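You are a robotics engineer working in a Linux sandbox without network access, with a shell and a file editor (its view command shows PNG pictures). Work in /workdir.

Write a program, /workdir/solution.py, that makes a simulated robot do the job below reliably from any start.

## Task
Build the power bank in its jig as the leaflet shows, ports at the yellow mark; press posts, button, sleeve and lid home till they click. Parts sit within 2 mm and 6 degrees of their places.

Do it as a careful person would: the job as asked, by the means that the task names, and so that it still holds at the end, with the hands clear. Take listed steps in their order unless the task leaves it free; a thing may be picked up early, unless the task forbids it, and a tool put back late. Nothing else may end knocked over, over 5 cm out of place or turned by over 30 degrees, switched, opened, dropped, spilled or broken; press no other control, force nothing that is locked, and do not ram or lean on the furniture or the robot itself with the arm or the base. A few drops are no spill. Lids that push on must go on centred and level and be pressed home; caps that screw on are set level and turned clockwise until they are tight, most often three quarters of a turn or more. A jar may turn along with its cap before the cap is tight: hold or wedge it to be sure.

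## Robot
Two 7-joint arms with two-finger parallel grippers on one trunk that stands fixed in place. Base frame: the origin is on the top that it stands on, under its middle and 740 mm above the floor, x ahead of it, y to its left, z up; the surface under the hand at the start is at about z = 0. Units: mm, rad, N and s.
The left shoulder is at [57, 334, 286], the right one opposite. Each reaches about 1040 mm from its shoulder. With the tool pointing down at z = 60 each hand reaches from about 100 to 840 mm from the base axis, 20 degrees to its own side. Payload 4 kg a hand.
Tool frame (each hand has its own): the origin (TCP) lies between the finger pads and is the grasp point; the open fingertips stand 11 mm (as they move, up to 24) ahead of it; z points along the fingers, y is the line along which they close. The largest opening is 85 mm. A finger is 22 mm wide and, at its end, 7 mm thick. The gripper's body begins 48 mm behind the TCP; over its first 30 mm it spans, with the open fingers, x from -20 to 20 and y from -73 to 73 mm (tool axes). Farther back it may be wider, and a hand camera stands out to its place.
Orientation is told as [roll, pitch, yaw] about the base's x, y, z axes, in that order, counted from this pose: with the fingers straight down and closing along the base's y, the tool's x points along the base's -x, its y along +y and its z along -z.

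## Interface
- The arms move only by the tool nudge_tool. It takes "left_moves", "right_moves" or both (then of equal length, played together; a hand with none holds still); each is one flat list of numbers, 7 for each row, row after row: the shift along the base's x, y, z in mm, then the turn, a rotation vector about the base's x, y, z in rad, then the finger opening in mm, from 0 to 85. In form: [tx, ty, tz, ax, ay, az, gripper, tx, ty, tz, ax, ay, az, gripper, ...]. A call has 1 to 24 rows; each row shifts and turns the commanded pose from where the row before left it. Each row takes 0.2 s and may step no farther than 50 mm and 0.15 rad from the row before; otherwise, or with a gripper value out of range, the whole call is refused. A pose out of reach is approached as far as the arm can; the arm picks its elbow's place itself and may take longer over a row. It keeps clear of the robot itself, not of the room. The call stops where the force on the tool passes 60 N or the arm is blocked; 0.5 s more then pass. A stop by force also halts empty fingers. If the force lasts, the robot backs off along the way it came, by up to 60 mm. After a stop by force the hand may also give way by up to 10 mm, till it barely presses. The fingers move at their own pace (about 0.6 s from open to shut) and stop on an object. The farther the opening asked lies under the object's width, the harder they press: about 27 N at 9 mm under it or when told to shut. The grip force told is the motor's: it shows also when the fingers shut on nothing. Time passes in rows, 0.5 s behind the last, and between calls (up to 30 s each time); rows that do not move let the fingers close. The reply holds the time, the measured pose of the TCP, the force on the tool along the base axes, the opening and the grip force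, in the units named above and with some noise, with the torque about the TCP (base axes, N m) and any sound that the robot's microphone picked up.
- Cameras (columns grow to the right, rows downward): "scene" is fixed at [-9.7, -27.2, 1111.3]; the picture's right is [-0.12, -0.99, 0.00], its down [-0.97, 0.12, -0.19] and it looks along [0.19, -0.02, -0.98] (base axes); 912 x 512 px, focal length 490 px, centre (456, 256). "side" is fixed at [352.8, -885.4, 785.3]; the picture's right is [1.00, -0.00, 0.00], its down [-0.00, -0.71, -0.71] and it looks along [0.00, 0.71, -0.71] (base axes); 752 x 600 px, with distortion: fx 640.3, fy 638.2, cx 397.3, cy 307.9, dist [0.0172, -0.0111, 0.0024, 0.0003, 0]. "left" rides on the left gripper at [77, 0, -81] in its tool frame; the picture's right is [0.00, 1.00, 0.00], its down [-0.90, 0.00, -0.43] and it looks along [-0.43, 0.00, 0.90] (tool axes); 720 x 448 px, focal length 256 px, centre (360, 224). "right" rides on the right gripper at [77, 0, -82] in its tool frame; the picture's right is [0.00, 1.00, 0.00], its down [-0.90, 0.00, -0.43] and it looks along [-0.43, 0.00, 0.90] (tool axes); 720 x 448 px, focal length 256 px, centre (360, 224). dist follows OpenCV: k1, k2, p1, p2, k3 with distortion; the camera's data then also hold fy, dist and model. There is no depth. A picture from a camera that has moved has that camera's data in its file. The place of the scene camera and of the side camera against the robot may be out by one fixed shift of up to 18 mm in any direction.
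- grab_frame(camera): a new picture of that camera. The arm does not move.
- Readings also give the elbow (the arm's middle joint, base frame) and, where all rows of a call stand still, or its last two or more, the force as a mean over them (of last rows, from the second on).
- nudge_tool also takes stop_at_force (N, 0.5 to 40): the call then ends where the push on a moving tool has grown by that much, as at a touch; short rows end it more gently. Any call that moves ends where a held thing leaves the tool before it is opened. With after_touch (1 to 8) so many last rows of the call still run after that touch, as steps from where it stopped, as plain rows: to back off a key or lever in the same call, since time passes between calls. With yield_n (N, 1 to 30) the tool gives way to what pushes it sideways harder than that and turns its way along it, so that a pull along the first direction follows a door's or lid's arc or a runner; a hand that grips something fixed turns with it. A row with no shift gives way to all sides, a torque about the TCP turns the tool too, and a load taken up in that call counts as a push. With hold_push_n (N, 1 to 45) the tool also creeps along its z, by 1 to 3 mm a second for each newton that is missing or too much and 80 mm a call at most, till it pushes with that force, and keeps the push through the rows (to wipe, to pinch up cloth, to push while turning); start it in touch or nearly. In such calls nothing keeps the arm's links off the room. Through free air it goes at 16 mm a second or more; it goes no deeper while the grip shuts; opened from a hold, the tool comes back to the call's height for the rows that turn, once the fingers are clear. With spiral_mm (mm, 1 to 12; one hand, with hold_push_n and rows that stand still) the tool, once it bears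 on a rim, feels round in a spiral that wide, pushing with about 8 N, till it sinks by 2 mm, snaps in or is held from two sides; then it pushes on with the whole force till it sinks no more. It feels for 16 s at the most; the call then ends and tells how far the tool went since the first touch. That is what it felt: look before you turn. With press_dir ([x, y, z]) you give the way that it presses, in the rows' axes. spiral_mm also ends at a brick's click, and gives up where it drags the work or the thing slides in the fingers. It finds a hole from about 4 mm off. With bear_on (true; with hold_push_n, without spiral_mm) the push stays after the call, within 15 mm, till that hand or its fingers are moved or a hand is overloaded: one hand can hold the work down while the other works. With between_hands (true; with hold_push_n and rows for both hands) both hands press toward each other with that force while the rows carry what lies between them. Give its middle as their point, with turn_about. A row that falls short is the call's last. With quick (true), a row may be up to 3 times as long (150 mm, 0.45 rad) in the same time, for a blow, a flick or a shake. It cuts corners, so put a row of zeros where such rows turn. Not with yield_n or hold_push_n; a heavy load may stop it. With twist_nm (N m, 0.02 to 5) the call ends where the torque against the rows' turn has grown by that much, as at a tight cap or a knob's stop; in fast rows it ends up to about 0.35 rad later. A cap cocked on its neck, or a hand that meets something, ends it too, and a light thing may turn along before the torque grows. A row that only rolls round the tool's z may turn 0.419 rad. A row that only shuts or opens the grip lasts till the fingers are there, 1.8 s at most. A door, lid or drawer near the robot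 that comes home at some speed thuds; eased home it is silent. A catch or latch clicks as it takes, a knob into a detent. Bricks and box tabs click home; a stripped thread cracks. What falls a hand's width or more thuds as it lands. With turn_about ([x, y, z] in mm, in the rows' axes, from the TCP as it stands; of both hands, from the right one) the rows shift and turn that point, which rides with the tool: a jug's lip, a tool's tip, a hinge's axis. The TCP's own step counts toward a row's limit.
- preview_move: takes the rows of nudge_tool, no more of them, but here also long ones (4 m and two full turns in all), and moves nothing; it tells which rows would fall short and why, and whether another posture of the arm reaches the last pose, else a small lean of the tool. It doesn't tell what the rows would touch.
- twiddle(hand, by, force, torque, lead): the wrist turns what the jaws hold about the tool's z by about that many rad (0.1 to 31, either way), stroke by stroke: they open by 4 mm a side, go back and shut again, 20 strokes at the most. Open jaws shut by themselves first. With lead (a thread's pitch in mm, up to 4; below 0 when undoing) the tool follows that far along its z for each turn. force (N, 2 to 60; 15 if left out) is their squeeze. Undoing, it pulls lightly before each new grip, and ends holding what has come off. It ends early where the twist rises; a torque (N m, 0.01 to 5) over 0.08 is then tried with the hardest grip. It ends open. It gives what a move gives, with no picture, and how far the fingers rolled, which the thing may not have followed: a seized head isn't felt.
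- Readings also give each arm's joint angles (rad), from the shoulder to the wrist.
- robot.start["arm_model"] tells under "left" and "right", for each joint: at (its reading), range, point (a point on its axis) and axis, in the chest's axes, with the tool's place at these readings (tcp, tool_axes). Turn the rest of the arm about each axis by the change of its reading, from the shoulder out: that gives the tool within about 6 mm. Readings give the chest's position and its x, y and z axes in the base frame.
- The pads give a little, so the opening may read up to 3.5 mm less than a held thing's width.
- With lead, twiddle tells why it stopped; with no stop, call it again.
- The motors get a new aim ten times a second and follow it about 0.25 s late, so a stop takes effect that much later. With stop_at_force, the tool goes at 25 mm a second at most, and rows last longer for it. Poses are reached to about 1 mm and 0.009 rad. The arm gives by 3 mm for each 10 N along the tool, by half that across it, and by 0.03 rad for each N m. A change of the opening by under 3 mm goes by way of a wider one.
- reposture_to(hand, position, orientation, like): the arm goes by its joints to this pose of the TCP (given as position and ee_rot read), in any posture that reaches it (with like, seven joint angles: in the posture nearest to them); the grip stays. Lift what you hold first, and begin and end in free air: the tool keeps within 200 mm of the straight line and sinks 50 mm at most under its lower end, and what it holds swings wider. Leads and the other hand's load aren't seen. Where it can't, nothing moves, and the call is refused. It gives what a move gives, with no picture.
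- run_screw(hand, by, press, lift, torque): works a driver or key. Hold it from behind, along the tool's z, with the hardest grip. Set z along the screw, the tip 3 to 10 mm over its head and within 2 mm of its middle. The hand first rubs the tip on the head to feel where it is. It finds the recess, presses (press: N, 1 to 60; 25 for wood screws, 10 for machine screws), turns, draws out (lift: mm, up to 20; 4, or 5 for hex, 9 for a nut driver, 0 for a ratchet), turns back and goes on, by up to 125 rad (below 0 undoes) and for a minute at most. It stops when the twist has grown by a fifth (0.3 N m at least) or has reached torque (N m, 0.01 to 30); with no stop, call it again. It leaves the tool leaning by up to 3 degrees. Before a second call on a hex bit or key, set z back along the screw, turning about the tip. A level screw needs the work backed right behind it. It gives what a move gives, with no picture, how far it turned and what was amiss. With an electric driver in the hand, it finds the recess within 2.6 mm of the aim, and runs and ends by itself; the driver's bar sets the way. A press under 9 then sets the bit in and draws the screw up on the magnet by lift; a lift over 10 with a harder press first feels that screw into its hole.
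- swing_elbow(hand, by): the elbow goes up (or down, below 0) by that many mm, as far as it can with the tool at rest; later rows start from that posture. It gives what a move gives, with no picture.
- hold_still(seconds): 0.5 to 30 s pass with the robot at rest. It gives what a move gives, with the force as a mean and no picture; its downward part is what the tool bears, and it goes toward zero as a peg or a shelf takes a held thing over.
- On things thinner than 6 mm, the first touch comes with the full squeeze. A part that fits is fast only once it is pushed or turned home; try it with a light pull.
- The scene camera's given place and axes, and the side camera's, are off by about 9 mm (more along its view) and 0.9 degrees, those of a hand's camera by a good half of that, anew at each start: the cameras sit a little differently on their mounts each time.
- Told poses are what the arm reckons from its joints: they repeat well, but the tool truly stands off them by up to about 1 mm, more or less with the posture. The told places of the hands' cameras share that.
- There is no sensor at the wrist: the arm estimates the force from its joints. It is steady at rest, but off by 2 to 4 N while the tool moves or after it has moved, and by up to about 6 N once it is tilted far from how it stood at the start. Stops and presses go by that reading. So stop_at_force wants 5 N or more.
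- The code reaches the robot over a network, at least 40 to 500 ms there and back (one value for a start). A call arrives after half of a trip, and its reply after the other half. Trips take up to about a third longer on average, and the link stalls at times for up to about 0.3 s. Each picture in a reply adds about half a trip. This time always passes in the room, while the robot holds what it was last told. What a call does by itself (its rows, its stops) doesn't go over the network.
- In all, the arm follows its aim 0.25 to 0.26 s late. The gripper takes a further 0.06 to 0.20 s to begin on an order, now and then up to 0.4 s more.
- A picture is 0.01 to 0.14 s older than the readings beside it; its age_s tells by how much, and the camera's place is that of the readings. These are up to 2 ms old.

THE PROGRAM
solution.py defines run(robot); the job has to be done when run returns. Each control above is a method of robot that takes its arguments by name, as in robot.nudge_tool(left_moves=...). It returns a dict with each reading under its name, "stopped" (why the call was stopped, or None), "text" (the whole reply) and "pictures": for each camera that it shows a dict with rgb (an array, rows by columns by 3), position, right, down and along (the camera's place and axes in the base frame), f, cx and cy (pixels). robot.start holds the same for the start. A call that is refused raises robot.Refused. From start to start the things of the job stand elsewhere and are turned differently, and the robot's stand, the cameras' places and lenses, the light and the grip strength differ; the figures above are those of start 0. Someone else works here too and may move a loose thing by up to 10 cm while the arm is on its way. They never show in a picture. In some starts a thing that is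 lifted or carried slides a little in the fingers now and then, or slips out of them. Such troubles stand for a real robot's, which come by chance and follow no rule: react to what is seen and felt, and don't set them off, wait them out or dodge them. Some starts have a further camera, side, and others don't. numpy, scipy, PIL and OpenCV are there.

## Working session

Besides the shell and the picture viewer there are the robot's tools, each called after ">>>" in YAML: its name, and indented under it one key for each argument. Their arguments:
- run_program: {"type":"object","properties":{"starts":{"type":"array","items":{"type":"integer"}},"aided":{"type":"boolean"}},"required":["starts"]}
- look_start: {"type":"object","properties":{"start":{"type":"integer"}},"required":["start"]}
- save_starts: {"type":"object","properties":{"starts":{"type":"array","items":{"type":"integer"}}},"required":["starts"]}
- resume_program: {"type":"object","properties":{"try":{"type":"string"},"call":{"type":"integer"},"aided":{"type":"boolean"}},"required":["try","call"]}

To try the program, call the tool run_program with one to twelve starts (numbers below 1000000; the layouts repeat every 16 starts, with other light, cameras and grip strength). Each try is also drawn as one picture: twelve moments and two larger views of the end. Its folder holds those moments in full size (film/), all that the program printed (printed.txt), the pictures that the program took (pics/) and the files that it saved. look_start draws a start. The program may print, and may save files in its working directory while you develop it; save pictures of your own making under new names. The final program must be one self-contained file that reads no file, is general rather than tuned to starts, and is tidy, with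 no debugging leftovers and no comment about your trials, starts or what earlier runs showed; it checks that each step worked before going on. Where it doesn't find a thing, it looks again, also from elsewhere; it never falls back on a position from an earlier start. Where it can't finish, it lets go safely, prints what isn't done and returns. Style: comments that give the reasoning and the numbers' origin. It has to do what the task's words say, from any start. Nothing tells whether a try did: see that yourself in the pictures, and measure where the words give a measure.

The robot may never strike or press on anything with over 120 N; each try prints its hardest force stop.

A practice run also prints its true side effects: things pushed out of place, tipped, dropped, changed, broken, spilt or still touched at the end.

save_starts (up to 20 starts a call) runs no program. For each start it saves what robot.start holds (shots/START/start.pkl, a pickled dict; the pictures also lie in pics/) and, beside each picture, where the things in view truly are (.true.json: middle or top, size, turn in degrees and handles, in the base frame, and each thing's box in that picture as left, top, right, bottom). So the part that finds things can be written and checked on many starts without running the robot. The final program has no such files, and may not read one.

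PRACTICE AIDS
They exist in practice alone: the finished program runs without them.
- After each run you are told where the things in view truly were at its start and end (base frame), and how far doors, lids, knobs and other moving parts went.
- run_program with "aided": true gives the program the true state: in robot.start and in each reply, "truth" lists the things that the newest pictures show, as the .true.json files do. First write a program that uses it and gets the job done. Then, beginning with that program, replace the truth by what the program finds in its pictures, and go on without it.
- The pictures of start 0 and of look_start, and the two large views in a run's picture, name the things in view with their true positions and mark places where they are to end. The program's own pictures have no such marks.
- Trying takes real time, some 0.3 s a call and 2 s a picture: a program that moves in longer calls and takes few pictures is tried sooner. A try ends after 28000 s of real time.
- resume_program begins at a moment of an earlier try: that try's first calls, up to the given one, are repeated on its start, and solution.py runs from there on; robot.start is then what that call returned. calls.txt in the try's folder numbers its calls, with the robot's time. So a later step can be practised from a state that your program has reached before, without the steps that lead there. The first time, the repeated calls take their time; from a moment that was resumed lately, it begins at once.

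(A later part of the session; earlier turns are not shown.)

```bash
cd /workdir && wc -l src/*.py && cat src/10_geometry.py src/20_shapes.py
```

```text
   159 src/10_geometry.py
   207 src/20_shapes.py
   160 src/30_camera.py
   159 src/40_fit.py
    75 src/45_search.py
   136 src/46_things.py
   158 src/47_bench.py
   206 src/50_arm.py
    72 src/55_grasps.py
   297 src/60_plan.py
   294 src/70_work.py
   209 src/80_build.py
  2132 total
import contextlib
import copy
import itertools
from collections import Counter, namedtuple
from functools import lru_cache

import cv2
import numpy as np
from scipy import ndimage
from scipy.optimize import least_squares, linprog
from scipy.spatial import cKDTree
from scipy.spatial.transform import Rotation

# ---------------------------------------------------------------------------
# Geometry. A pose is a 4 x 4 matrix; lengths are in mm, angles in rad.
# ---------------------------------------------------------------------------

PI = np.pi
X, Y, Z = np.eye(3)


def unit(v):
    v = np.asarray(v, float)
    return v / np.maximum(np.linalg.norm(v, axis=-1, keepdims=True), 1e-9)


def length(v):
    return np.linalg.norm(v, axis=-1)


def pose(place=(0, 0, 0), axes=np.eye(3)):
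    result = np.eye(4)
    result[:3, :3], result[:3, 3] = axes, place
    return result


def shift(x=0.0, y=0.0, z=0.0):
    return pose((x, y, z))


def turn(vector):
    return pose(axes=cv2.Rodrigues(np.array(vector, float))[0])


def turn_of(frame):
    return Rotation.from_matrix(frame[:3, :3]).as_rotvec()


def turn_about(point, vector):
    return pose(point) @ turn(vector) @ pose(-np.asarray(point))


def inverse(frame):
    return pose(-frame[:3, :3].T @ frame[:3, 3], frame[:3, :3].T)


def apply(frame, points):
    return np.asarray(points, float) @ frame[:3, :3].T + frame[:3, 3]


def swing(a, b):
    """The shortest turn, as a rotation vector, that takes direction a to b."""
    normal = np.cross(a, b)
    return unit(normal) * np.arctan2(length(normal), np.dot(a, b))


def yaw_of(frame):
    return np.arctan2(frame[1, 0], frame[0, 0])


def tilt_of(frame):
    return np.arccos(np.clip(frame[2, 2], -1, 1))


CORNERS = np.array(list(itertools.product((-1.0, 1.0), repeat=3)))


class Boxes:
    """A set of oriented boxes: what hides an edge, and what a hand must miss."""

    def __init__(self, frames=(), halves=()):
        self.frames = np.reshape(frames, (-1, 4, 4))
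        self.halves = np.reshape(halves, (-1, 3))

    def __add__(self, other):
        return Boxes(np.concatenate([self.frames, other.frames]),
                     np.concatenate([self.halves, other.halves]))

    def __getitem__(self, which):
        return Boxes(self.frames[which], self.halves[which])

    @property
    def middles(self):
        return self.frames[:, :3, 3]

    def at(self, frame):
        return Boxes(frame @ self.frames, self.halves)

    def grown(self, margin):
        return Boxes(self.frames, np.maximum(self.halves + margin, 0.01))

    def corners(self):
        offsets = (CORNERS * self.halves[:, None]) @ self.frames[:, :3, :3].transpose(0, 2, 1)
        return offsets + self.frames[:, None, :3, 3]

    def bounds(self):
        corners = self.corners().reshape(-1, 3)
        return np.array([corners.min(axis=0), corners.max(axis=0)])

    def local(self, points):
        return (np.reshape(points, (1, -1, 3)) - self.frames[:, None, :3, 3]) @ self.frames[:, :3, :3]

    def gaps(self, points):
        """Signed distance of every point (columns) from every box (rows)."""
        beyond = np.abs(self.local(points)) - self.halves[:, None]
        return length(np.maximum(beyond, 0)) + np.minimum(beyond.max(axis=-1), 0)

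    def heights(self, points):
        """The top of the highest of these level boxes over or under each point."""
        over = (np.abs(self.local(points)) < self.halves[:, None])[..., :2].all(axis=-1)
        return (over * (self.frames[:, 2, 3] + self.halves[:, 2])[:, None]).max(axis=0, initial=0)

    def near(self, points, radius):
        return self[self.gaps(points).min(axis=1) < radius]

    def clearance(self, other):
        """The least gap between two sets of boxes, by separating axes; below 0 they overlap."""
        mine, theirs = np.broadcast_arrays(self.frames[:, None], other.frames[None])
        a, b = mine[..., :3, :3].swapaxes(-1, -2), theirs[..., :3, :3].swapaxes(-1, -2)
        crossed = np.cross(a[:, :, :, None], b[:, :, None]).reshape(*a.shape[:2], 9, 3) + 1e-6 * X
        axes = np.concatenate([a, b, unit(crossed)], axis=2)
        apart = np.abs(axes @ (mine - theirs)[..., :3, 3:])
        reach = (np.abs(axes @ mine[..., :3, :3]) @ self.halves[:, None, :, None]
                 + np.abs(axes @ theirs[..., :3, :3]) @ other.halves[None, :, :, None])
        return (apart - reach).max(axis=2).min(initial=1e3)

    def hide(self, eye, points):
        """Which points have a box between them and the eye (slab test)."""
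        start = self.local(eye)
        ray = self.local(points) - start
        ray[np.abs(ray) < 1e-9] = 1e-9
        a, b = (-self.halves[:, None] - start) / ray, (self.halves[:, None] - start) / ray
        enter, leave = np.minimum(a, b).max(axis=-1), np.maximum(a, b).min(axis=-1)
        return ((enter < leave) & (enter < 1) & (leave > 0)).any(axis=0)


def extents(*spans):
    """Each extent is given as a (low, high) pair, or as a half size."""
    return np.array([np.sort(s) if np.ndim(s) else (-s, s) for s in spans], float)


def box(x, y, z):
    spans = extents(x, y, z)
    return Boxes(pose(spans.mean(axis=1)), (spans[:, 1] - spans[:, 0]) / 2)


def union(boxes):
    return sum(boxes, Boxes())

# ---------------------------------------------------------------------------
# What the things look like. The sizes were measured in close pictures; x runs
# along the bank, with the ports at -x, and z = 0 is the underside.
# ---------------------------------------------------------------------------

ANY, STEEL, DARK, WHITE, YELLOW, BLUE, RED, ORANGE, GREEN, BRASS = range(10)
# A colour is a stretch from pale to full in the plane of log(red / green) and
# log(blue / green), with a tolerance, and a range of brightness (table = 105).
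COLOURS = np.array([
    (0, 0, 0, 0.01, 9, -99, 999),
    (-0.05, 0.05, 0.03, -0.06, 0.17, -99, 999),
    (0, 0, -0.05, -0.05, 0.17, -99, 105),
    (0, 0, 0.03, -0.06, 0.15, 105, 999),
    (0.1, -0.5, 0.17, -1.1, 0.15, 110, 999),
    (-0.1, 0.28, -0.4, 0.55, 0.15, -99, 999),
    (0.45, -0.04, 1.25, -0.12, 0.17, -99, 999),
    (0.42, -0.38, 0.7, -0.9, 0.15, -99, 999),
    (-0.2, -0.32, -0.7, -0.6, 0.15, -99, 999),
    (0.15, -0.52, 0.28, -1.2, 0.15, -99, 999)], np.float32)


class Shape:
    """Solid boxes, and points along the outlines of the faces.

    Each row of `marks` holds a point, the way out of its face, the face's
    normal, the length of outline that it stands for and the face's colour.
    The flank of a rod has no normal: there the point lies on the axis, and
    the way out is as long as the radius.
    """

    def __init__(self, marks=(), blocks=Boxes(), rods=Boxes(), grazing=0.12):
        self.marks, self.blocks, self.rods = np.reshape(marks, (-1, 11)), blocks, rods
        self.grazing = grazing  # a face that is seen at a flatter angle does not count
        self.solids = blocks + rods
        # Only what surely lies inside the shape is taken to hide an edge.
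        self.hiders = (blocks + Boxes(rods.frames, rods.halves * (0.7, 0.7, 1))).grown(-0.15)

    def __add__(self, other):
        return Shape(np.concatenate([self.marks, other.marks]), self.blocks + other.blocks, self.rods + other.rods)

    @property
    def middle(self):
        return self.solids.bounds().mean(axis=0)

    def at(self, frame):
        marks = self.marks.copy()
        marks[:, :9] = (marks[:, :9].reshape(-1, 3) @ frame[:3, :3].T).reshape(-1, 9)
        marks[:, :3] += frame[:3, 3]
        return Shape(marks, self.blocks.at(frame), self.rods.at(frame))

    def unlike(self, other):
        """The same solids with only those outlines that the other shape does not have."""
        point, out, normal = np.split(self.marks[:, :9], 3, axis=1)
        scale = np.repeat((1, 2, 2), 3)
        distance, twin = cKDTree(other.marks[:, :9] * scale).query(self.marks[:, :9] * scale)
        across = np.abs(((other.marks[twin, :3] - point) * out).sum(axis=1))
        own = (length(normal) > 0.5) & ((distance > 1.3) | (across > 0.5))
        return Shape(self.marks[own], self.blocks, self.rods, grazing=0.3)

    def outline(self, eye):
        """Points, tangents, ways out and colours of the faces turned to the eye."""
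        point, out, normal, span, colour = np.split(self.marks.copy(), (3, 6, 9, 10), axis=1)
        flank = length(normal) < 0.5
        axis, radius, sight = unit(out[flank]), length(out[flank])[:, None], eye - point[flank]
        sight -= axis * (sight * axis).sum(axis=1, keepdims=True)
        sine = np.minimum(radius / (length(sight)[:, None] + 1e-6), 1)
        normal[flank], out[flank] = unit(sight), np.cross(axis, unit(sight))
        point[flank] += radius * (out[flank] * np.sqrt(1 - sine ** 2) + normal[flank] * sine)
        facing = (unit(eye - point) * normal).sum(axis=1) > self.grazing
        tangent = np.cross(normal, out) * span
        return point[facing], tangent[facing], out[facing], colour[facing, 0].astype(int)


def marked(points, out, normal, span, colour):
    columns = [np.broadcast_to(v, points.shape) for v in (points, out, normal)]
    return Shape(np.column_stack(columns + [np.full((len(points), 2), (span, colour))]))


def stations(low, high):
    """Places about 1.2 mm apart along an edge, clear of its rounded corners."""
    inset = min(2.0, (high - low) / 4)
    return np.linspace(low + inset, high - inset, max(2, int((high - low - 2 * inset) / 1.2)))


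def panel(x, y, z, colour, facing=1, out=1):
    """A level rectangle; with out = -1, a window in a face of that colour."""
    spans, result = extents(x, y), Shape()
    for axis, side in itertools.product((0, 1), (0, 1)):
        along, across = np.eye(3)[[1 - axis, axis]]
        points = np.outer(stations(*spans[1 - axis]), along) + across * spans[axis, side] + Z * z
        result += marked(points, across * (2 * side - 1) * out, Z * facing, 1.2, colour)
    return result


def spokes(radius):
    angles = np.linspace(0, 2 * PI, int(2 * PI * radius / 0.8), endpoint=False)
    return np.outer(np.cos(angles), X) + np.outer(np.sin(angles), Y)


def disc(radius, z, colour, facing=1):
    return marked(spokes(radius) * radius + Z * z, spokes(radius), Z * facing, 1.2, colour)


def holes(places, radius, z, colour, facing=1):
    rim = marked(spokes(radius) * radius + Z * z, -spokes(radius), Z * facing, 1.2, colour)
    return sum((rim.at(shift(x)) for x in places), Shape())


def block(x, y, z, colour):
    spans, result = extents(x, y, z), Shape(blocks=box(x, y, z))
    for axis, side in itertools.product(range(3), (0, 1)):
        order = np.roll(range(3), 2 - axis)
        face = panel(*spans[order[:2]], spans[axis, side], colour, facing=2 * side - 1)
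        result += face.at(pose(axes=np.eye(3)[:, order]))
    return result


def topped(x, y, z, colour=WHITE):
    """A metal box of which only the top has a steady look."""
    return Shape(blocks=box(x, y, z)) + panel(x, y, z[1], colour)


def rod(radius, low, high, colour):
    result, around = Shape(rods=box(radius, radius, (low, high))), spokes(radius)
    for end, way in ((low, -Z), (high, Z)):
        result += marked(around * radius + Z * end, way, around, 1.2, colour)
        result += marked(np.outer(stations(low, high), Z), way * radius, 0, 1.2, colour)
    return result


def both_ends(shape):
    return shape + shape.at(turn(Z * PI))


POST_PLACES, CELL_PLACES, SWITCH_PLACE = (-73, 73), (-55, -33, -11, 11, 33, 55), 48
MAT_TOP, JIG_TOP = 8, 22

RACK = block(95, 16, (0, 14), WHITE) + holes((-75, -25, 25), 9.5, 14, WHITE) + holes((75,), 4.5, 14, WHITE)
# The jig's origin is the middle of its pocket's floor. The sides of its steel
# stops mirror the room, so only their tops count.
JIG = (panel(103.3, 37.1, -0.6, DARK) + Shape(blocks=box(103, 37, (MAT_TOP - JIG_TOP, -0.6)))
       + both_ends(topped((84.2, 89.5), 20.5, (0, 4.3)) + topped((66.5, 83), (16, 20.5), (0, 4.3))
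                   + topped((66.5, 83), (-20.5, -16), (0, 4.3)))
       + panel((-103, -92), 34.2, 0, YELLOW) + panel((-92, -45), (-34.2, -24), 0, YELLOW))


def bar(height, colour):
    """A part that is threaded on the two posts."""
    return (block(79.9, 11.95, (0, height), colour) + holes(POST_PLACES, 4.4, height, colour)
            + holes(POST_PLACES, 4.4, 0, colour, facing=-1))


def rail(colour):
    """The metal strip shows on both faces, its contact spots only on top."""
    return (bar(4.2, colour) + panel(66.2, 4.1, 4.2, colour, out=-1) + panel(66.2, 4.1, 0, colour, -1, out=-1)
            + holes(CELL_PLACES, 2.5, 4.2, ANY))


def socket(x, half_width):
    """Of a board that has rolled over, only the sockets' flanks tell which end is which."""
    flanks = (panel(x, (1, 12.8), side * half_width, STEEL, facing=side).at(turn(X * PI / 2)) for side in (-1, 1))
    return sum(flanks, topped(x, half_width, (1, 12.8), STEEL))


def lid_openings(z, facing):
    windows = [panel((x - w, x + w), h, z, WHITE, facing, out=-1)
               for x, w, h in ((-52, 8.3, 4.5), (-28, 8.3, 4.5), (-6, 5.5, 2.8))]
    return sum(windows, holes((SWITCH_PLACE,), 6.2, z, WHITE, facing))


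SHAPES = {
    "jig": JIG,
    "rack": RACK,
    "foot": block(82.9, 14.85, (0, 6), DARK) + block(80.1, 12.05, (6, 10), DARK) + holes(POST_PLACES, 4.8, 10, DARK),
    "post": rod(4, 1.3, 87.7, BRASS) + disc(2.7, 89, BRASS) + disc(2.7, 0, BRASS, facing=-1),
    "minus rail": rail(BLUE),
    "plus rail": rail(RED),
    "deep spacer": (bar(20, DARK) + holes(CELL_PLACES, 10.4, 20, DARK) + holes(CELL_PLACES, 9.55, 19.9, DARK)
                    + holes(CELL_PLACES, 9.55, 0, DARK, -1)),
    "cell": (rod(9, 0.6, 64.4, GREEN) + disc(8.8, 64.7, GREEN) + disc(8.8, 0.3, GREEN, facing=-1)
             + disc(6.75, 65, ANY) + disc(6.45, 0, ANY, facing=-1)
             + rod(3.4, 65, 66.8, ANY) + disc(3.4, 66.8, ANY)),
    "shallow spacer": bar(12, WHITE) + holes(CELL_PLACES, 5.3, 12, WHITE) + holes(CELL_PLACES, 10.45, 0, WHITE, -1),
    "board": (bar(1.4, GREEN) + socket((-59.3, -44.7), 3.4) + socket((-35.3, -20.7), 3.4) + socket((-10.5, -1.5), 1.7)
              + topped((44.6, 51.4), 3.4, (1, 4.5), STEEL)),
    "button": (rod(5, 0, 9.5, ORANGE) + disc(5.2, 9.2, ORANGE) + disc(4.3, 10, ORANGE)
               + disc(5, 0, ORANGE, facing=-1) + holes((0,), 1.75, 0, ORANGE, facing=-1)),
    "sleeve": (block(83, 14.9, (0, 88), BLUE) + panel(80.9, 12.8, 88, BLUE, out=-1)
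               + panel(80.9, 12.8, 0, BLUE, -1, out=-1)),
    "lid": block(80.1, 12, (0, 4.5), WHITE) + block(83, 15, (4.5, 10), WHITE) + lid_openings(10, 1) + lid_openings(0, -1),
}

# The leaflet's steps. `x` is the part's place along the bank; `entry` and `seat`
# are the heights of its underside over the jig's floor where it first meets
# what is built, and where it is home.
Step = namedtuple("Step", "kind x entry seat")
STEPS = [Step("foot", 0, 5, 0),
         *(Step("post", x, 10, 2) for x in POST_PLACES),
         Step("minus rail", 0, 91, 10),
         Step("deep spacer", 0, 91, 14),
         *(Step("cell", x, 34, 14) for x in CELL_PLACES),
         Step("shallow spacer", 0, 91, 70),
         Step("plus rail", 0, 91, 82),
         Step("board", 0, 91, 86),
         Step("button", SWITCH_PLACE, 95, 90),
         Step("sleeve", 0, 91, 6),
         Step("lid", 0, 101, 89.5)]
```

```bash
cd /workdir && cat src/30_camera.py src/40_fit.py src/45_search.py
```

```text
# ---------------------------------------------------------------------------
# The gripper's shape, and the hand cameras
# ---------------------------------------------------------------------------

def fingertip(opening):
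    """How far the fingertips stand ahead of the TCP.

    The fingers swing on 57 mm links, which gives the data sheet's 11 mm when
    open and 24 mm when shut.
    """
    return np.sqrt(57.15 ** 2 - (opening / 2 - 5.3) ** 2) - 33.0


def link_box(start, end, half_width):
    """A link between two joints, which are given by their y and z."""
    start, end = np.r_[0, start], np.r_[0, end]
    return box(half_width, 7, length(end - start) / 2 + 6).at(pose((start + end) / 2) @ turn(swing(Z, end - start)))


def gripper_boxes(opening):
    """Fingers, links and palm in the tool frame, as the other hand's camera shows them."""
    tip, inner = fingertip(opening), opening / 2
    finger = (box(11, (inner, inner + 7.5), (tip - 40, tip))
              + box(8, (inner + 7, inner + 11), (tip - 14, tip - 4))
              + box(8, (inner + 7, inner + 14), (tip - 42, tip - 11))
              + box(14, (inner + 1, inner + 30), (tip - 62, tip - 41))
              + link_box((12.7, -78), (inner + 7.4, tip - 48), 19.5)
              + link_box((60, -82), (inner + 26, tip - 59), 15))
    return finger + finger.at(turn(Z * PI)) + box(20, 30, (-140, -50)) + box(38, 43, (-140, -68))


# The camera in the tool frame, by the data sheet.
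NOMINAL_MOUNT = pose((76.8, 0, -81.4), np.array([[0, 1, 0], unit([-0.9028, 0, -0.43]),
                                                 unit([-0.43, 0, 0.9028])]).T)


class Lens:
    """What is learnt about one hand camera: its mounting error and colour cast."""

    def __init__(self):
        self.error = np.eye(4)
        self.gain = np.ones(3, np.float32)


class View:
    """One picture of a hand camera."""

    def __init__(self, picture, tool, opening, lens):
        self.rgb = np.ascontiguousarray(picture["rgb"], np.uint8)
        self.tool, self.opening, self.lens = tool, opening, lens
        self.f, self.mask = picture["f"], None
        self.hiders = Boxes()  # what is in the way in this picture only
        self.centre = np.array([picture["cx"], picture["cy"]]) - 0.5  # pixel centres
        # The told camera and the told tool each have a small error of their
        # own, so the mean of the two is taken.
        axes = np.array([picture["right"], picture["down"], picture["along"]]).T
        by_tool = tool @ NOMINAL_MOUNT
        gap = inverse(by_tool) @ pose(picture["position"], axes)
        self.told = by_tool @ pose(gap[:3, 3] / 2) @ turn(turn_of(gap) / 2)

    @property
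    def frame(self):
        return self.told @ self.lens.error

    @property
    def eye(self):
        return self.frame[:3, 3]

    def in_hand(self, hiders):
        """The same picture with the tool frame as its world: held things stand still in it."""
        view, back = copy.copy(self), inverse(self.tool)
        view.told, view.tool = back @ self.told, np.eye(4)
        # Between the pads a thing shows in front of the fingers, so they are not masked but only hide.
        view.hiders = hiders.at(back) + gripper_boxes(self.opening + 1.5)
        view.mask = np.pad(np.ones_like(self.rgb[4:-4, 4:-4, 0]), 4)
        return view

    def project(self, points):
        local = apply(inverse(self.frame), points)
        return local[..., :2] / np.maximum(local[..., 2:], 1.0) * self.f + self.centre

    def shows(self, points):
        """Which points lie in the picture, and not behind the hand's own fingers."""
        if self.mask is None:
            self.mask = cv2.erode(self.free_mask(), np.ones((7, 7), np.uint8), borderValue=0)
        pixels = np.clip(self.project(points) + 0.5, 0, np.subtract(self.mask.shape[::-1], 1)).astype(int)
        return self.mask[pixels[..., 1], pixels[..., 0]] > 0

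    def free_mask(self):
        """1 where the picture shows the room, 0 on the hand's own fingers."""
        mask = np.ones(self.rgb.shape[:2], np.uint8)
        for corners in self.project(gripper_boxes(self.opening).grown(1.5).at(self.tool).corners()):
            cv2.fillConvexPoly(mask, cv2.convexHull(corners.astype(np.int32)), 0)
        return mask


def sample(image, pixels, interpolation=cv2.INTER_LINEAR):
    pixels = pixels.astype(np.float32)
    return cv2.remap(image, pixels[..., 0], pixels[..., 1], interpolation)


def balance_colours(views):
    """Make the greys grey, and give the table a set brightness."""
    pixels = np.concatenate([view.rgb[:250:8, ::8].reshape(-1, 3) for view in views]) + 1.0
    ratios = pixels / pixels[:, 1:2]
    cast = np.median(ratios[np.abs(np.log(ratios)).max(axis=1) < 0.15], axis=0)
    views[0].lens.gain = (105 / np.median(pixels[:, 1]) / cast).astype(np.float32)


def matched_rays(views):
    """Features seen in two views each: the view numbers and the camera rays."""
    sift = cv2.SIFT_create(nfeatures=900, contrastThreshold=0.02, enable_precise_upscale=True)
    features = []
    for view in views:
        mask = cv2.erode(view.free_mask(), np.ones((25, 25), np.uint8))
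        keys, descriptors = sift.detectAndCompute(cv2.cvtColor(view.rgb, cv2.COLOR_RGB2GRAY), mask)
        sharp = [n for n, key in enumerate(keys) if key.size < 7]  # big blobs are placed loosely
        rays = unit([[*(keys[n].pt - view.centre), view.f] for n in sharp])
        features.append((rays, descriptors[sharp]) if len(sharp) > 2 else None)
    numbers, rays = [], []
    for i, j in itertools.combinations(range(len(views)), 2):
        if features[i] and features[j] and length(views[i].eye - views[j].eye) > 25:
            for best, second in cv2.BFMatcher().knnMatch(features[i][1], features[j][1], k=2):
                if best.distance < 0.7 * second.distance:
                    numbers.append((i, j))
                    rays.append((features[i][0][best.queryIdx], features[j][0][best.trainIdx]))
    return np.array(numbers), np.array(rays)


def feature_points(views):
    """Where the features lie whose two rays meet, at a fair angle."""
    numbers, rays = matched_rays(views)
    frames = np.array([view.frame for view in views])[numbers]
    first, second = np.einsum("nkij,nkj->kni", frames[..., :3, :3], rays)
    base, normal = frames[:, 1, :3, 3] - frames[:, 0, :3, 3], np.cross(first, second)
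    distance = (np.cross(base, second) * normal).sum(axis=1) / (length(normal) ** 2 + 1e-9)
    meet = (np.abs((base * unit(normal)).sum(axis=1)) < 0.8) & (length(normal) > 0.15) & (distance > 0)
    return (frames[:, 0, :3, 3] + first * distance[:, None])[meet]


def calibrate_by_features(views):
    """Find the mounting error that makes the rays to each feature meet."""
    numbers, rays = matched_rays(views)
    told = np.array([view.told for view in views])

    def misses(error, keep):
        frames = (told @ pose(error[:3]) @ turn(error[3:]))[numbers[keep]]
        world = np.einsum("nkij,nkj->nki", frames[..., :3, :3], rays[keep])
        base = frames[:, 1, :3, 3] - frames[:, 0, :3, 3]
        spans = np.cross(base[:, None], world)
        return views[0].f * (spans[:, 0] * world[:, 1]).sum(axis=1) / length(spans.reshape(-1, 6))

    error = np.zeros(6)
    # Pixels. A mount that is 10 mm and a degree off misses by up to about 15.
    for gate, scale in ((18, 3), (4, 0.6), (1.2, 0.2)):
        keep = np.abs(misses(error, slice(None))) < gate
        error = least_squares(misses, error, args=(keep,), loss="cauchy", f_scale=scale, x_scale="jac").x
    views[0].lens.error = pose(error[:3]) @ turn(error[3:])

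# ---------------------------------------------------------------------------
# Fitting a shape to pictures
# ---------------------------------------------------------------------------

STEP = 0.5  # pixels between the samples of a profile


def colour_match(rgb, colour):
    """How well each pixel fits a colour, from 0 to 1."""
    pale_x, pale_y, full_x, full_y, tolerance, darkest, brightest = np.moveaxis(COLOURS[colour], -1, 0)
    red, green, blue = np.moveaxis(rgb, -1, 0)
    x, y = np.log((red + 12) / (green + 12)) - pale_x, np.log((blue + 12) / (green + 12)) - pale_y
    run_x, run_y = full_x - pale_x, full_y - pale_y
    along = np.clip((x * run_x + y * run_y) / (run_x ** 2 + run_y ** 2), 0, 1)
    hue = np.exp(-0.5 * ((x - along * run_x) ** 2 + (y - along * run_y) ** 2) / tolerance ** 2)
    bright = np.maximum(np.maximum(red, green), blue)
    return hue * np.clip(np.minimum(bright - darkest, brightest - bright) / 60 + 0.5, 0, 1)


class Edges:
    """A shape's outline in one view, with the picture's edges across it."""

    def __init__(self, view, shape, hiders, spacing):
        self.view = view
        point, tangent, out, colour = shape.outline(view.eye)
        pixel = view.project(point)
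        along = view.project(point + tangent) - pixel
        # Thin the points out to an even spacing in the picture.
        inside = view.shows(point)
        keep = np.flatnonzero(np.diff((length(along) * inside).cumsum() // spacing, prepend=0))
        keep = keep[~(hiders + shape.hiders + view.hiders).hide(view.eye, point[keep])]
        self.point, self.pixel, self.colour = point[keep], pixel[keep], colour[keep]
        self.along = unit(along[keep])
        self.normal = self.along[:, ::-1] * (-1, 1)  # out of the face, as it is seen from the front

    def __len__(self):
        return len(self.point)

    def rates(self, pivot):
        """Pixels that each point moves outward per shift and turn of the pivot frame."""
        camera = self.view.frame
        local = apply(inverse(camera), self.point)
        push = np.column_stack([self.normal, -(self.normal * local[:, :2]).sum(axis=1) / local[:, 2]])
        push = (push * self.view.f / local[:, 2:]) @ camera[:3, :3].T @ pivot[:3, :3]
        return np.column_stack([push, np.cross(apply(inverse(pivot), self.point), push)])

    def scan(self, reach):
        """The edges within reach: how much each looks like the face's, and its offset."""
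        steps = int(reach / STEP) + 6
        offsets = np.arange(-steps, steps + 1) * STEP
        line = self.pixel[:, None] + self.normal[:, None] * offsets[:, None]
        left, middle, right = (sample(self.view.rgb, line + self.along[:, None] * side, cv2.INTER_CUBIC)
                               .astype(np.float32) for side in (-1, 0, 1))
        rgb = ndimage.gaussian_filter1d(left + middle + right, 1.1, axis=1) / 3
        slope = length(np.gradient(rgb, STEP, axis=1))
        sideways = ndimage.uniform_filter1d(length(right - left), 3, axis=1) / 2
        before, after = np.roll(slope, 1, axis=1), np.roll(slope, -1, axis=1)
        peak = (slope > before) & (slope >= after) & (np.abs(offsets) <= reach)
        where = offsets + STEP * 0.5 * (after - before) / np.maximum(2 * slope - before - after, 1e-3) * peak
        # Grain gives slopes of about 2 levels a pixel, more where it is bright.
        contrast = np.maximum(slope ** 2 - sideways ** 2, 0) / (2.5 + rgb.mean(axis=2) / 25) ** 2
        inner = colour_match(rgb * self.view.lens.gain, self.colour[:, None])
        inner = np.maximum(np.roll(inner, 2, axis=1), np.roll(inner, 4, axis=1))
        return peak * contrast / (1 + contrast) * (0.15 + 0.85 * inner), where


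def moved(pivot, change):
    return pivot @ pose(change[:3]) @ turn(change[3:]) @ inverse(pivot)


def best_change(score, rates, spread, so_far):
    """Random search for the small move that puts most points on edges."""
    random = np.random.default_rng(0)
    rows, middle = np.arange(len(score))[:, None] * score.shape[1], score.shape[1] // 2
    mean, scatter = np.zeros(6), np.eye(6)
    for _ in range(9):
        tries = mean + random.standard_normal((160, 6)) @ np.linalg.cholesky(scatter).T
        offsets = (rates * spread / STEP) @ tries.T
        blur = np.clip(0.5 * np.median(offsets.std(axis=1)), 1.2, 12)
        soft = np.minimum(ndimage.gaussian_filter1d(score, blur, axis=1) * blur * 2.5, 1)
        columns = np.clip(offsets + middle + 0.5, 0, 2 * middle).astype(int)
        merit = soft.ravel()[rows + columns].mean(axis=0) - 0.004 * ((tries + so_far / spread) ** 2).sum(axis=1)
        elite = tries[np.argsort(-merit)[:20]]
        mean, scatter = elite.mean(axis=0), 0.7 * np.cov(elite.T) + 0.3 * scatter
    return mean * spread


def nearest_edges(score, where, offsets, width):
    """For each point, the weight and offset of the best edge near it."""
    weights = score * np.exp(-0.5 * ((where - offsets[:, None]) / width) ** 2)
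    best = (np.arange(len(score)), weights.argmax(axis=1))
    return weights[best], where[best]


def polish(score, where, rates, spread, so_far, worth=150):
    """Least squares on the nearest edges. Neighbours share their errors, so all
    of them count as no more than `worth` edges that are good to a pixel."""
    change = np.zeros(len(spread))
    for width in (1.2, 1.0, 0.8, 0.6, 0.6):
        weight, offset = nearest_edges(score, where, rates @ change, width)
        weight = weight * worth / max(weight.sum(), worth)
        normal = rates.T @ (rates * weight[:, None]) + np.diag(spread ** -2.0)
        change = np.linalg.solve(normal, rates.T @ (weight * offset) - so_far / spread ** 2)
    return change


def fit(shape, frame, views, spread, hiders=Boxes(), pivot=None):
    """Move a shape from a guess onto its edges in the views.

    `spread` tells how far off the guess may be, in shifts and turns of the
    pivot frame (by default the shape's axes, at its middle). Returns the
    pose and the share of the outline that the pictures bear out.
    """
    pivot = frame @ pose(shape.middle) if pivot is None else pivot
    spread, total, share = np.array(spread, float), np.zeros(6), 0.0
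    hiders = hiders.near(pivot[:3, 3], 250)
    for searching, spacing in ((True, 5), (False, 3), (False, 3)):
        placed = shape.at(moved(pivot, total) @ frame)
        outlines = [edges for view in views if len(edges := Edges(view, placed, hiders, spacing))]
        if sum(map(len, outlines)) < 6:
            return frame, 0.0
        rates = np.concatenate([edges.rates(pivot) for edges in outlines])
        reach = np.clip(2.5 * np.percentile(length(rates * spread), 90), 3, 40) if searching else 3
        score, where = map(np.concatenate, zip(*(edges.scan(reach) for edges in outlines)))
        change = best_change(score, rates, spread, total) if searching else polish(score, where, rates, spread, total)
        total += change
        # Each axis needs its own support, or any long edge would pass for a bar.
        telling = unit(rates[:, :3]) ** 2 + 1e-3
        share = np.cbrt(np.prod(nearest_edges(score, where, rates @ change, 1.0)[0] @ telling / telling.sum(axis=0)))
    return moved(pivot, total) @ frame, share


def evidence(shape, views, hiders=Boxes(), chance=0.4):
    """The length of outline (half pixels) that the pictures bear out, beyond the share that chance would."""
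    total = 0.0
    for view in views:
        if len(edges := Edges(view, shape, hiders, 1.5)):
            total += 3 * (nearest_edges(*edges.scan(3), np.zeros(len(edges)), 0.8)[0] - chance).sum()
    return total


def calibrate_by_shapes(views, things):
    """Trim a camera's mount on level things of known height, and their places with it."""
    spread = np.array([(0.7, 1.0, 2.0, 0.002, 0.002, 0.002)] + [(2, 2, 0.01, 1e-4, 1e-4, 0.01)] * len(things)).ravel()
    total = np.zeros(len(spread))
    for _ in range(4):
        scans, rates = [], []
        for (number, thing), view in itertools.product(enumerate(things, 1), views):
            if len(edges := Edges(view, thing.shape.at(thing.frame), Boxes(), 10)):
                rate = np.zeros((len(edges), 1 + len(things), 6))
                rate[:, 0], rate[:, number] = -edges.rates(view.frame), edges.rates(thing.frame)
                scans.append(edges.scan(3))
                rates.append(rate.reshape(len(edges), -1))
        change = polish(*map(np.concatenate, (*zip(*scans), rates)), spread, total, worth=2000)
        total += change
        mount, *others = (moved(np.eye(4), step) for step in change.reshape(-1, 6))
        views[0].lens.error = views[0].lens.error @ mount
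        for thing, move in zip(things, others):
            thing.frame = thing.frame @ move
# ---------------------------------------------------------------------------
# Searching the table for a shape
# ---------------------------------------------------------------------------

GRID = 2.0  # mm for each pixel of a map


class TableMap:
    """Edges and colours on level planes, blended from the views that look most steeply down."""

    def __init__(self, views, low, high):
        self.low = np.array(low, float)
        self.size = tuple(int(n) for n in (high - self.low) / GRID)
        self.layers, self.planes = [self.flatten(view) for view in views], {}

    @staticmethod
    def flatten(view):
        """The view as a camera that looks straight down would have it."""
        slopes = np.arange(-200, 201) / 200
        rays = np.dstack([*np.meshgrid(slopes, slopes), -np.ones((401, 401))])
        points = view.eye + rays * view.eye[2]
        rgb = cv2.GaussianBlur(sample(view.rgb, view.project(points)) * view.lens.gain, (0, 0), 0.7)
        dx, dy = (cv2.Sobel(rgb, -1, *order, scale=1 / 8) for order in ((1, 0), (0, 1)))
        # An edge's direction is doubled, so that it is the same from either side.
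        edges = np.dstack([(dx * dx - dy * dy).sum(axis=2), 2 * (dx * dy).sum(axis=2)])
        edges /= ((dx * dx + dy * dy).sum(axis=2) + (3 + rgb.mean(axis=2) / 20) ** 2)[..., None]
        weight = view.shows(points) * length(rays) ** -16 * (300 / view.eye[2]) ** 2
        return view.eye, np.clip(rgb, 0, 255).astype(np.uint8), np.dstack([edges, weight]).astype(np.float32)

    def plane(self, height, colour):
        if (height, colour) not in self.planes:
            total = np.zeros((*self.size[::-1], 4), np.float32)
            for eye, rgb, rest in self.layers:
                weight = rest[..., 2:]
                layer = np.dstack([rest[..., :2], colour_match(rgb.astype(np.float32), colour), weight ** 0]) * weight
                scale = (eye[2] - height) / 200 / GRID
                to_map = np.column_stack([np.eye(2) * scale, (eye[:2] - self.low) / GRID - 200 * scale])
                total += cv2.warpAffine(layer, to_map, self.size)
            self.planes[height, colour] = cv2.GaussianBlur(total[..., :3] / (total[..., 3:] + 1e-4), (0, 0), 0.8)
        return self.planes[height, colour]

    @staticmethod
    def template(shape):
        """A shape seen from above: edges along its outline, its colour inside and not outside."""
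        eye = Z * 1e5
        point, tangent, _, colour = shape.outline(eye)
        seen = ~shape.hiders.hide(eye, point)
        point, tangent, colour = point[seen], tangent[seen, :2], colour[seen]
        main, out, weight = np.bincount(colour).argmax(), unit(tangent)[:, ::-1] * (1, -1), length(tangent)
        reach = int(np.abs(point[:, :2]).max() / GRID) + 3
        kernel = np.zeros((2 * reach + 1, 2 * reach + 1, 3), np.float32)
        for channel, offset, value in ((0, 0, out[:, 0] ** 2 - out[:, 1] ** 2), (1, 0, 2 * out[:, 0] * out[:, 1]),
                                       (2, -1.5, 0.6 * (colour == main)), (2, 3, -0.3 * (colour == main))):
            column, row = np.round((point[:, :2] + out * offset) / GRID + reach).astype(int).T
            np.add.at(kernel[..., channel], (row, column), value * weight / weight.sum())
        return kernel, np.median(point[:, 2]), main

    def guesses(self, shape, rest, yaws, supports, count):
        """The likeliest poses of a shape that rests in this way at one of these heights."""
        best, poses = np.full(self.size[::-1], -1, np.float32), []
        which = np.zeros(best.shape, int)
        for yaw in yaws:
            kernel, height, colour = self.template(shape.at(turn(Z * yaw) @ rest))
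            for support in supports:
                plane = self.plane(8 * ((height + support) // 8) + 4, colour)
                plane = cv2.copyMakeBorder(plane, *[len(kernel) // 2] * 4, cv2.BORDER_CONSTANT)
                score = cv2.matchTemplate(plane, kernel, cv2.TM_CCORR)
                which[score > best] = len(poses)
                best = np.maximum(best, score)
                poses.append(shift(z=support) @ turn(Z * yaw) @ rest)
        peaks = np.argwhere(best == ndimage.maximum_filter(best, 11))
        peaks = peaks[np.argsort(-best[tuple(peaks.T)])[:count]]
        return [shift(*(self.low + GRID * peak[::-1])) @ poses[which[tuple(peak)]] for peak in peaks]
```

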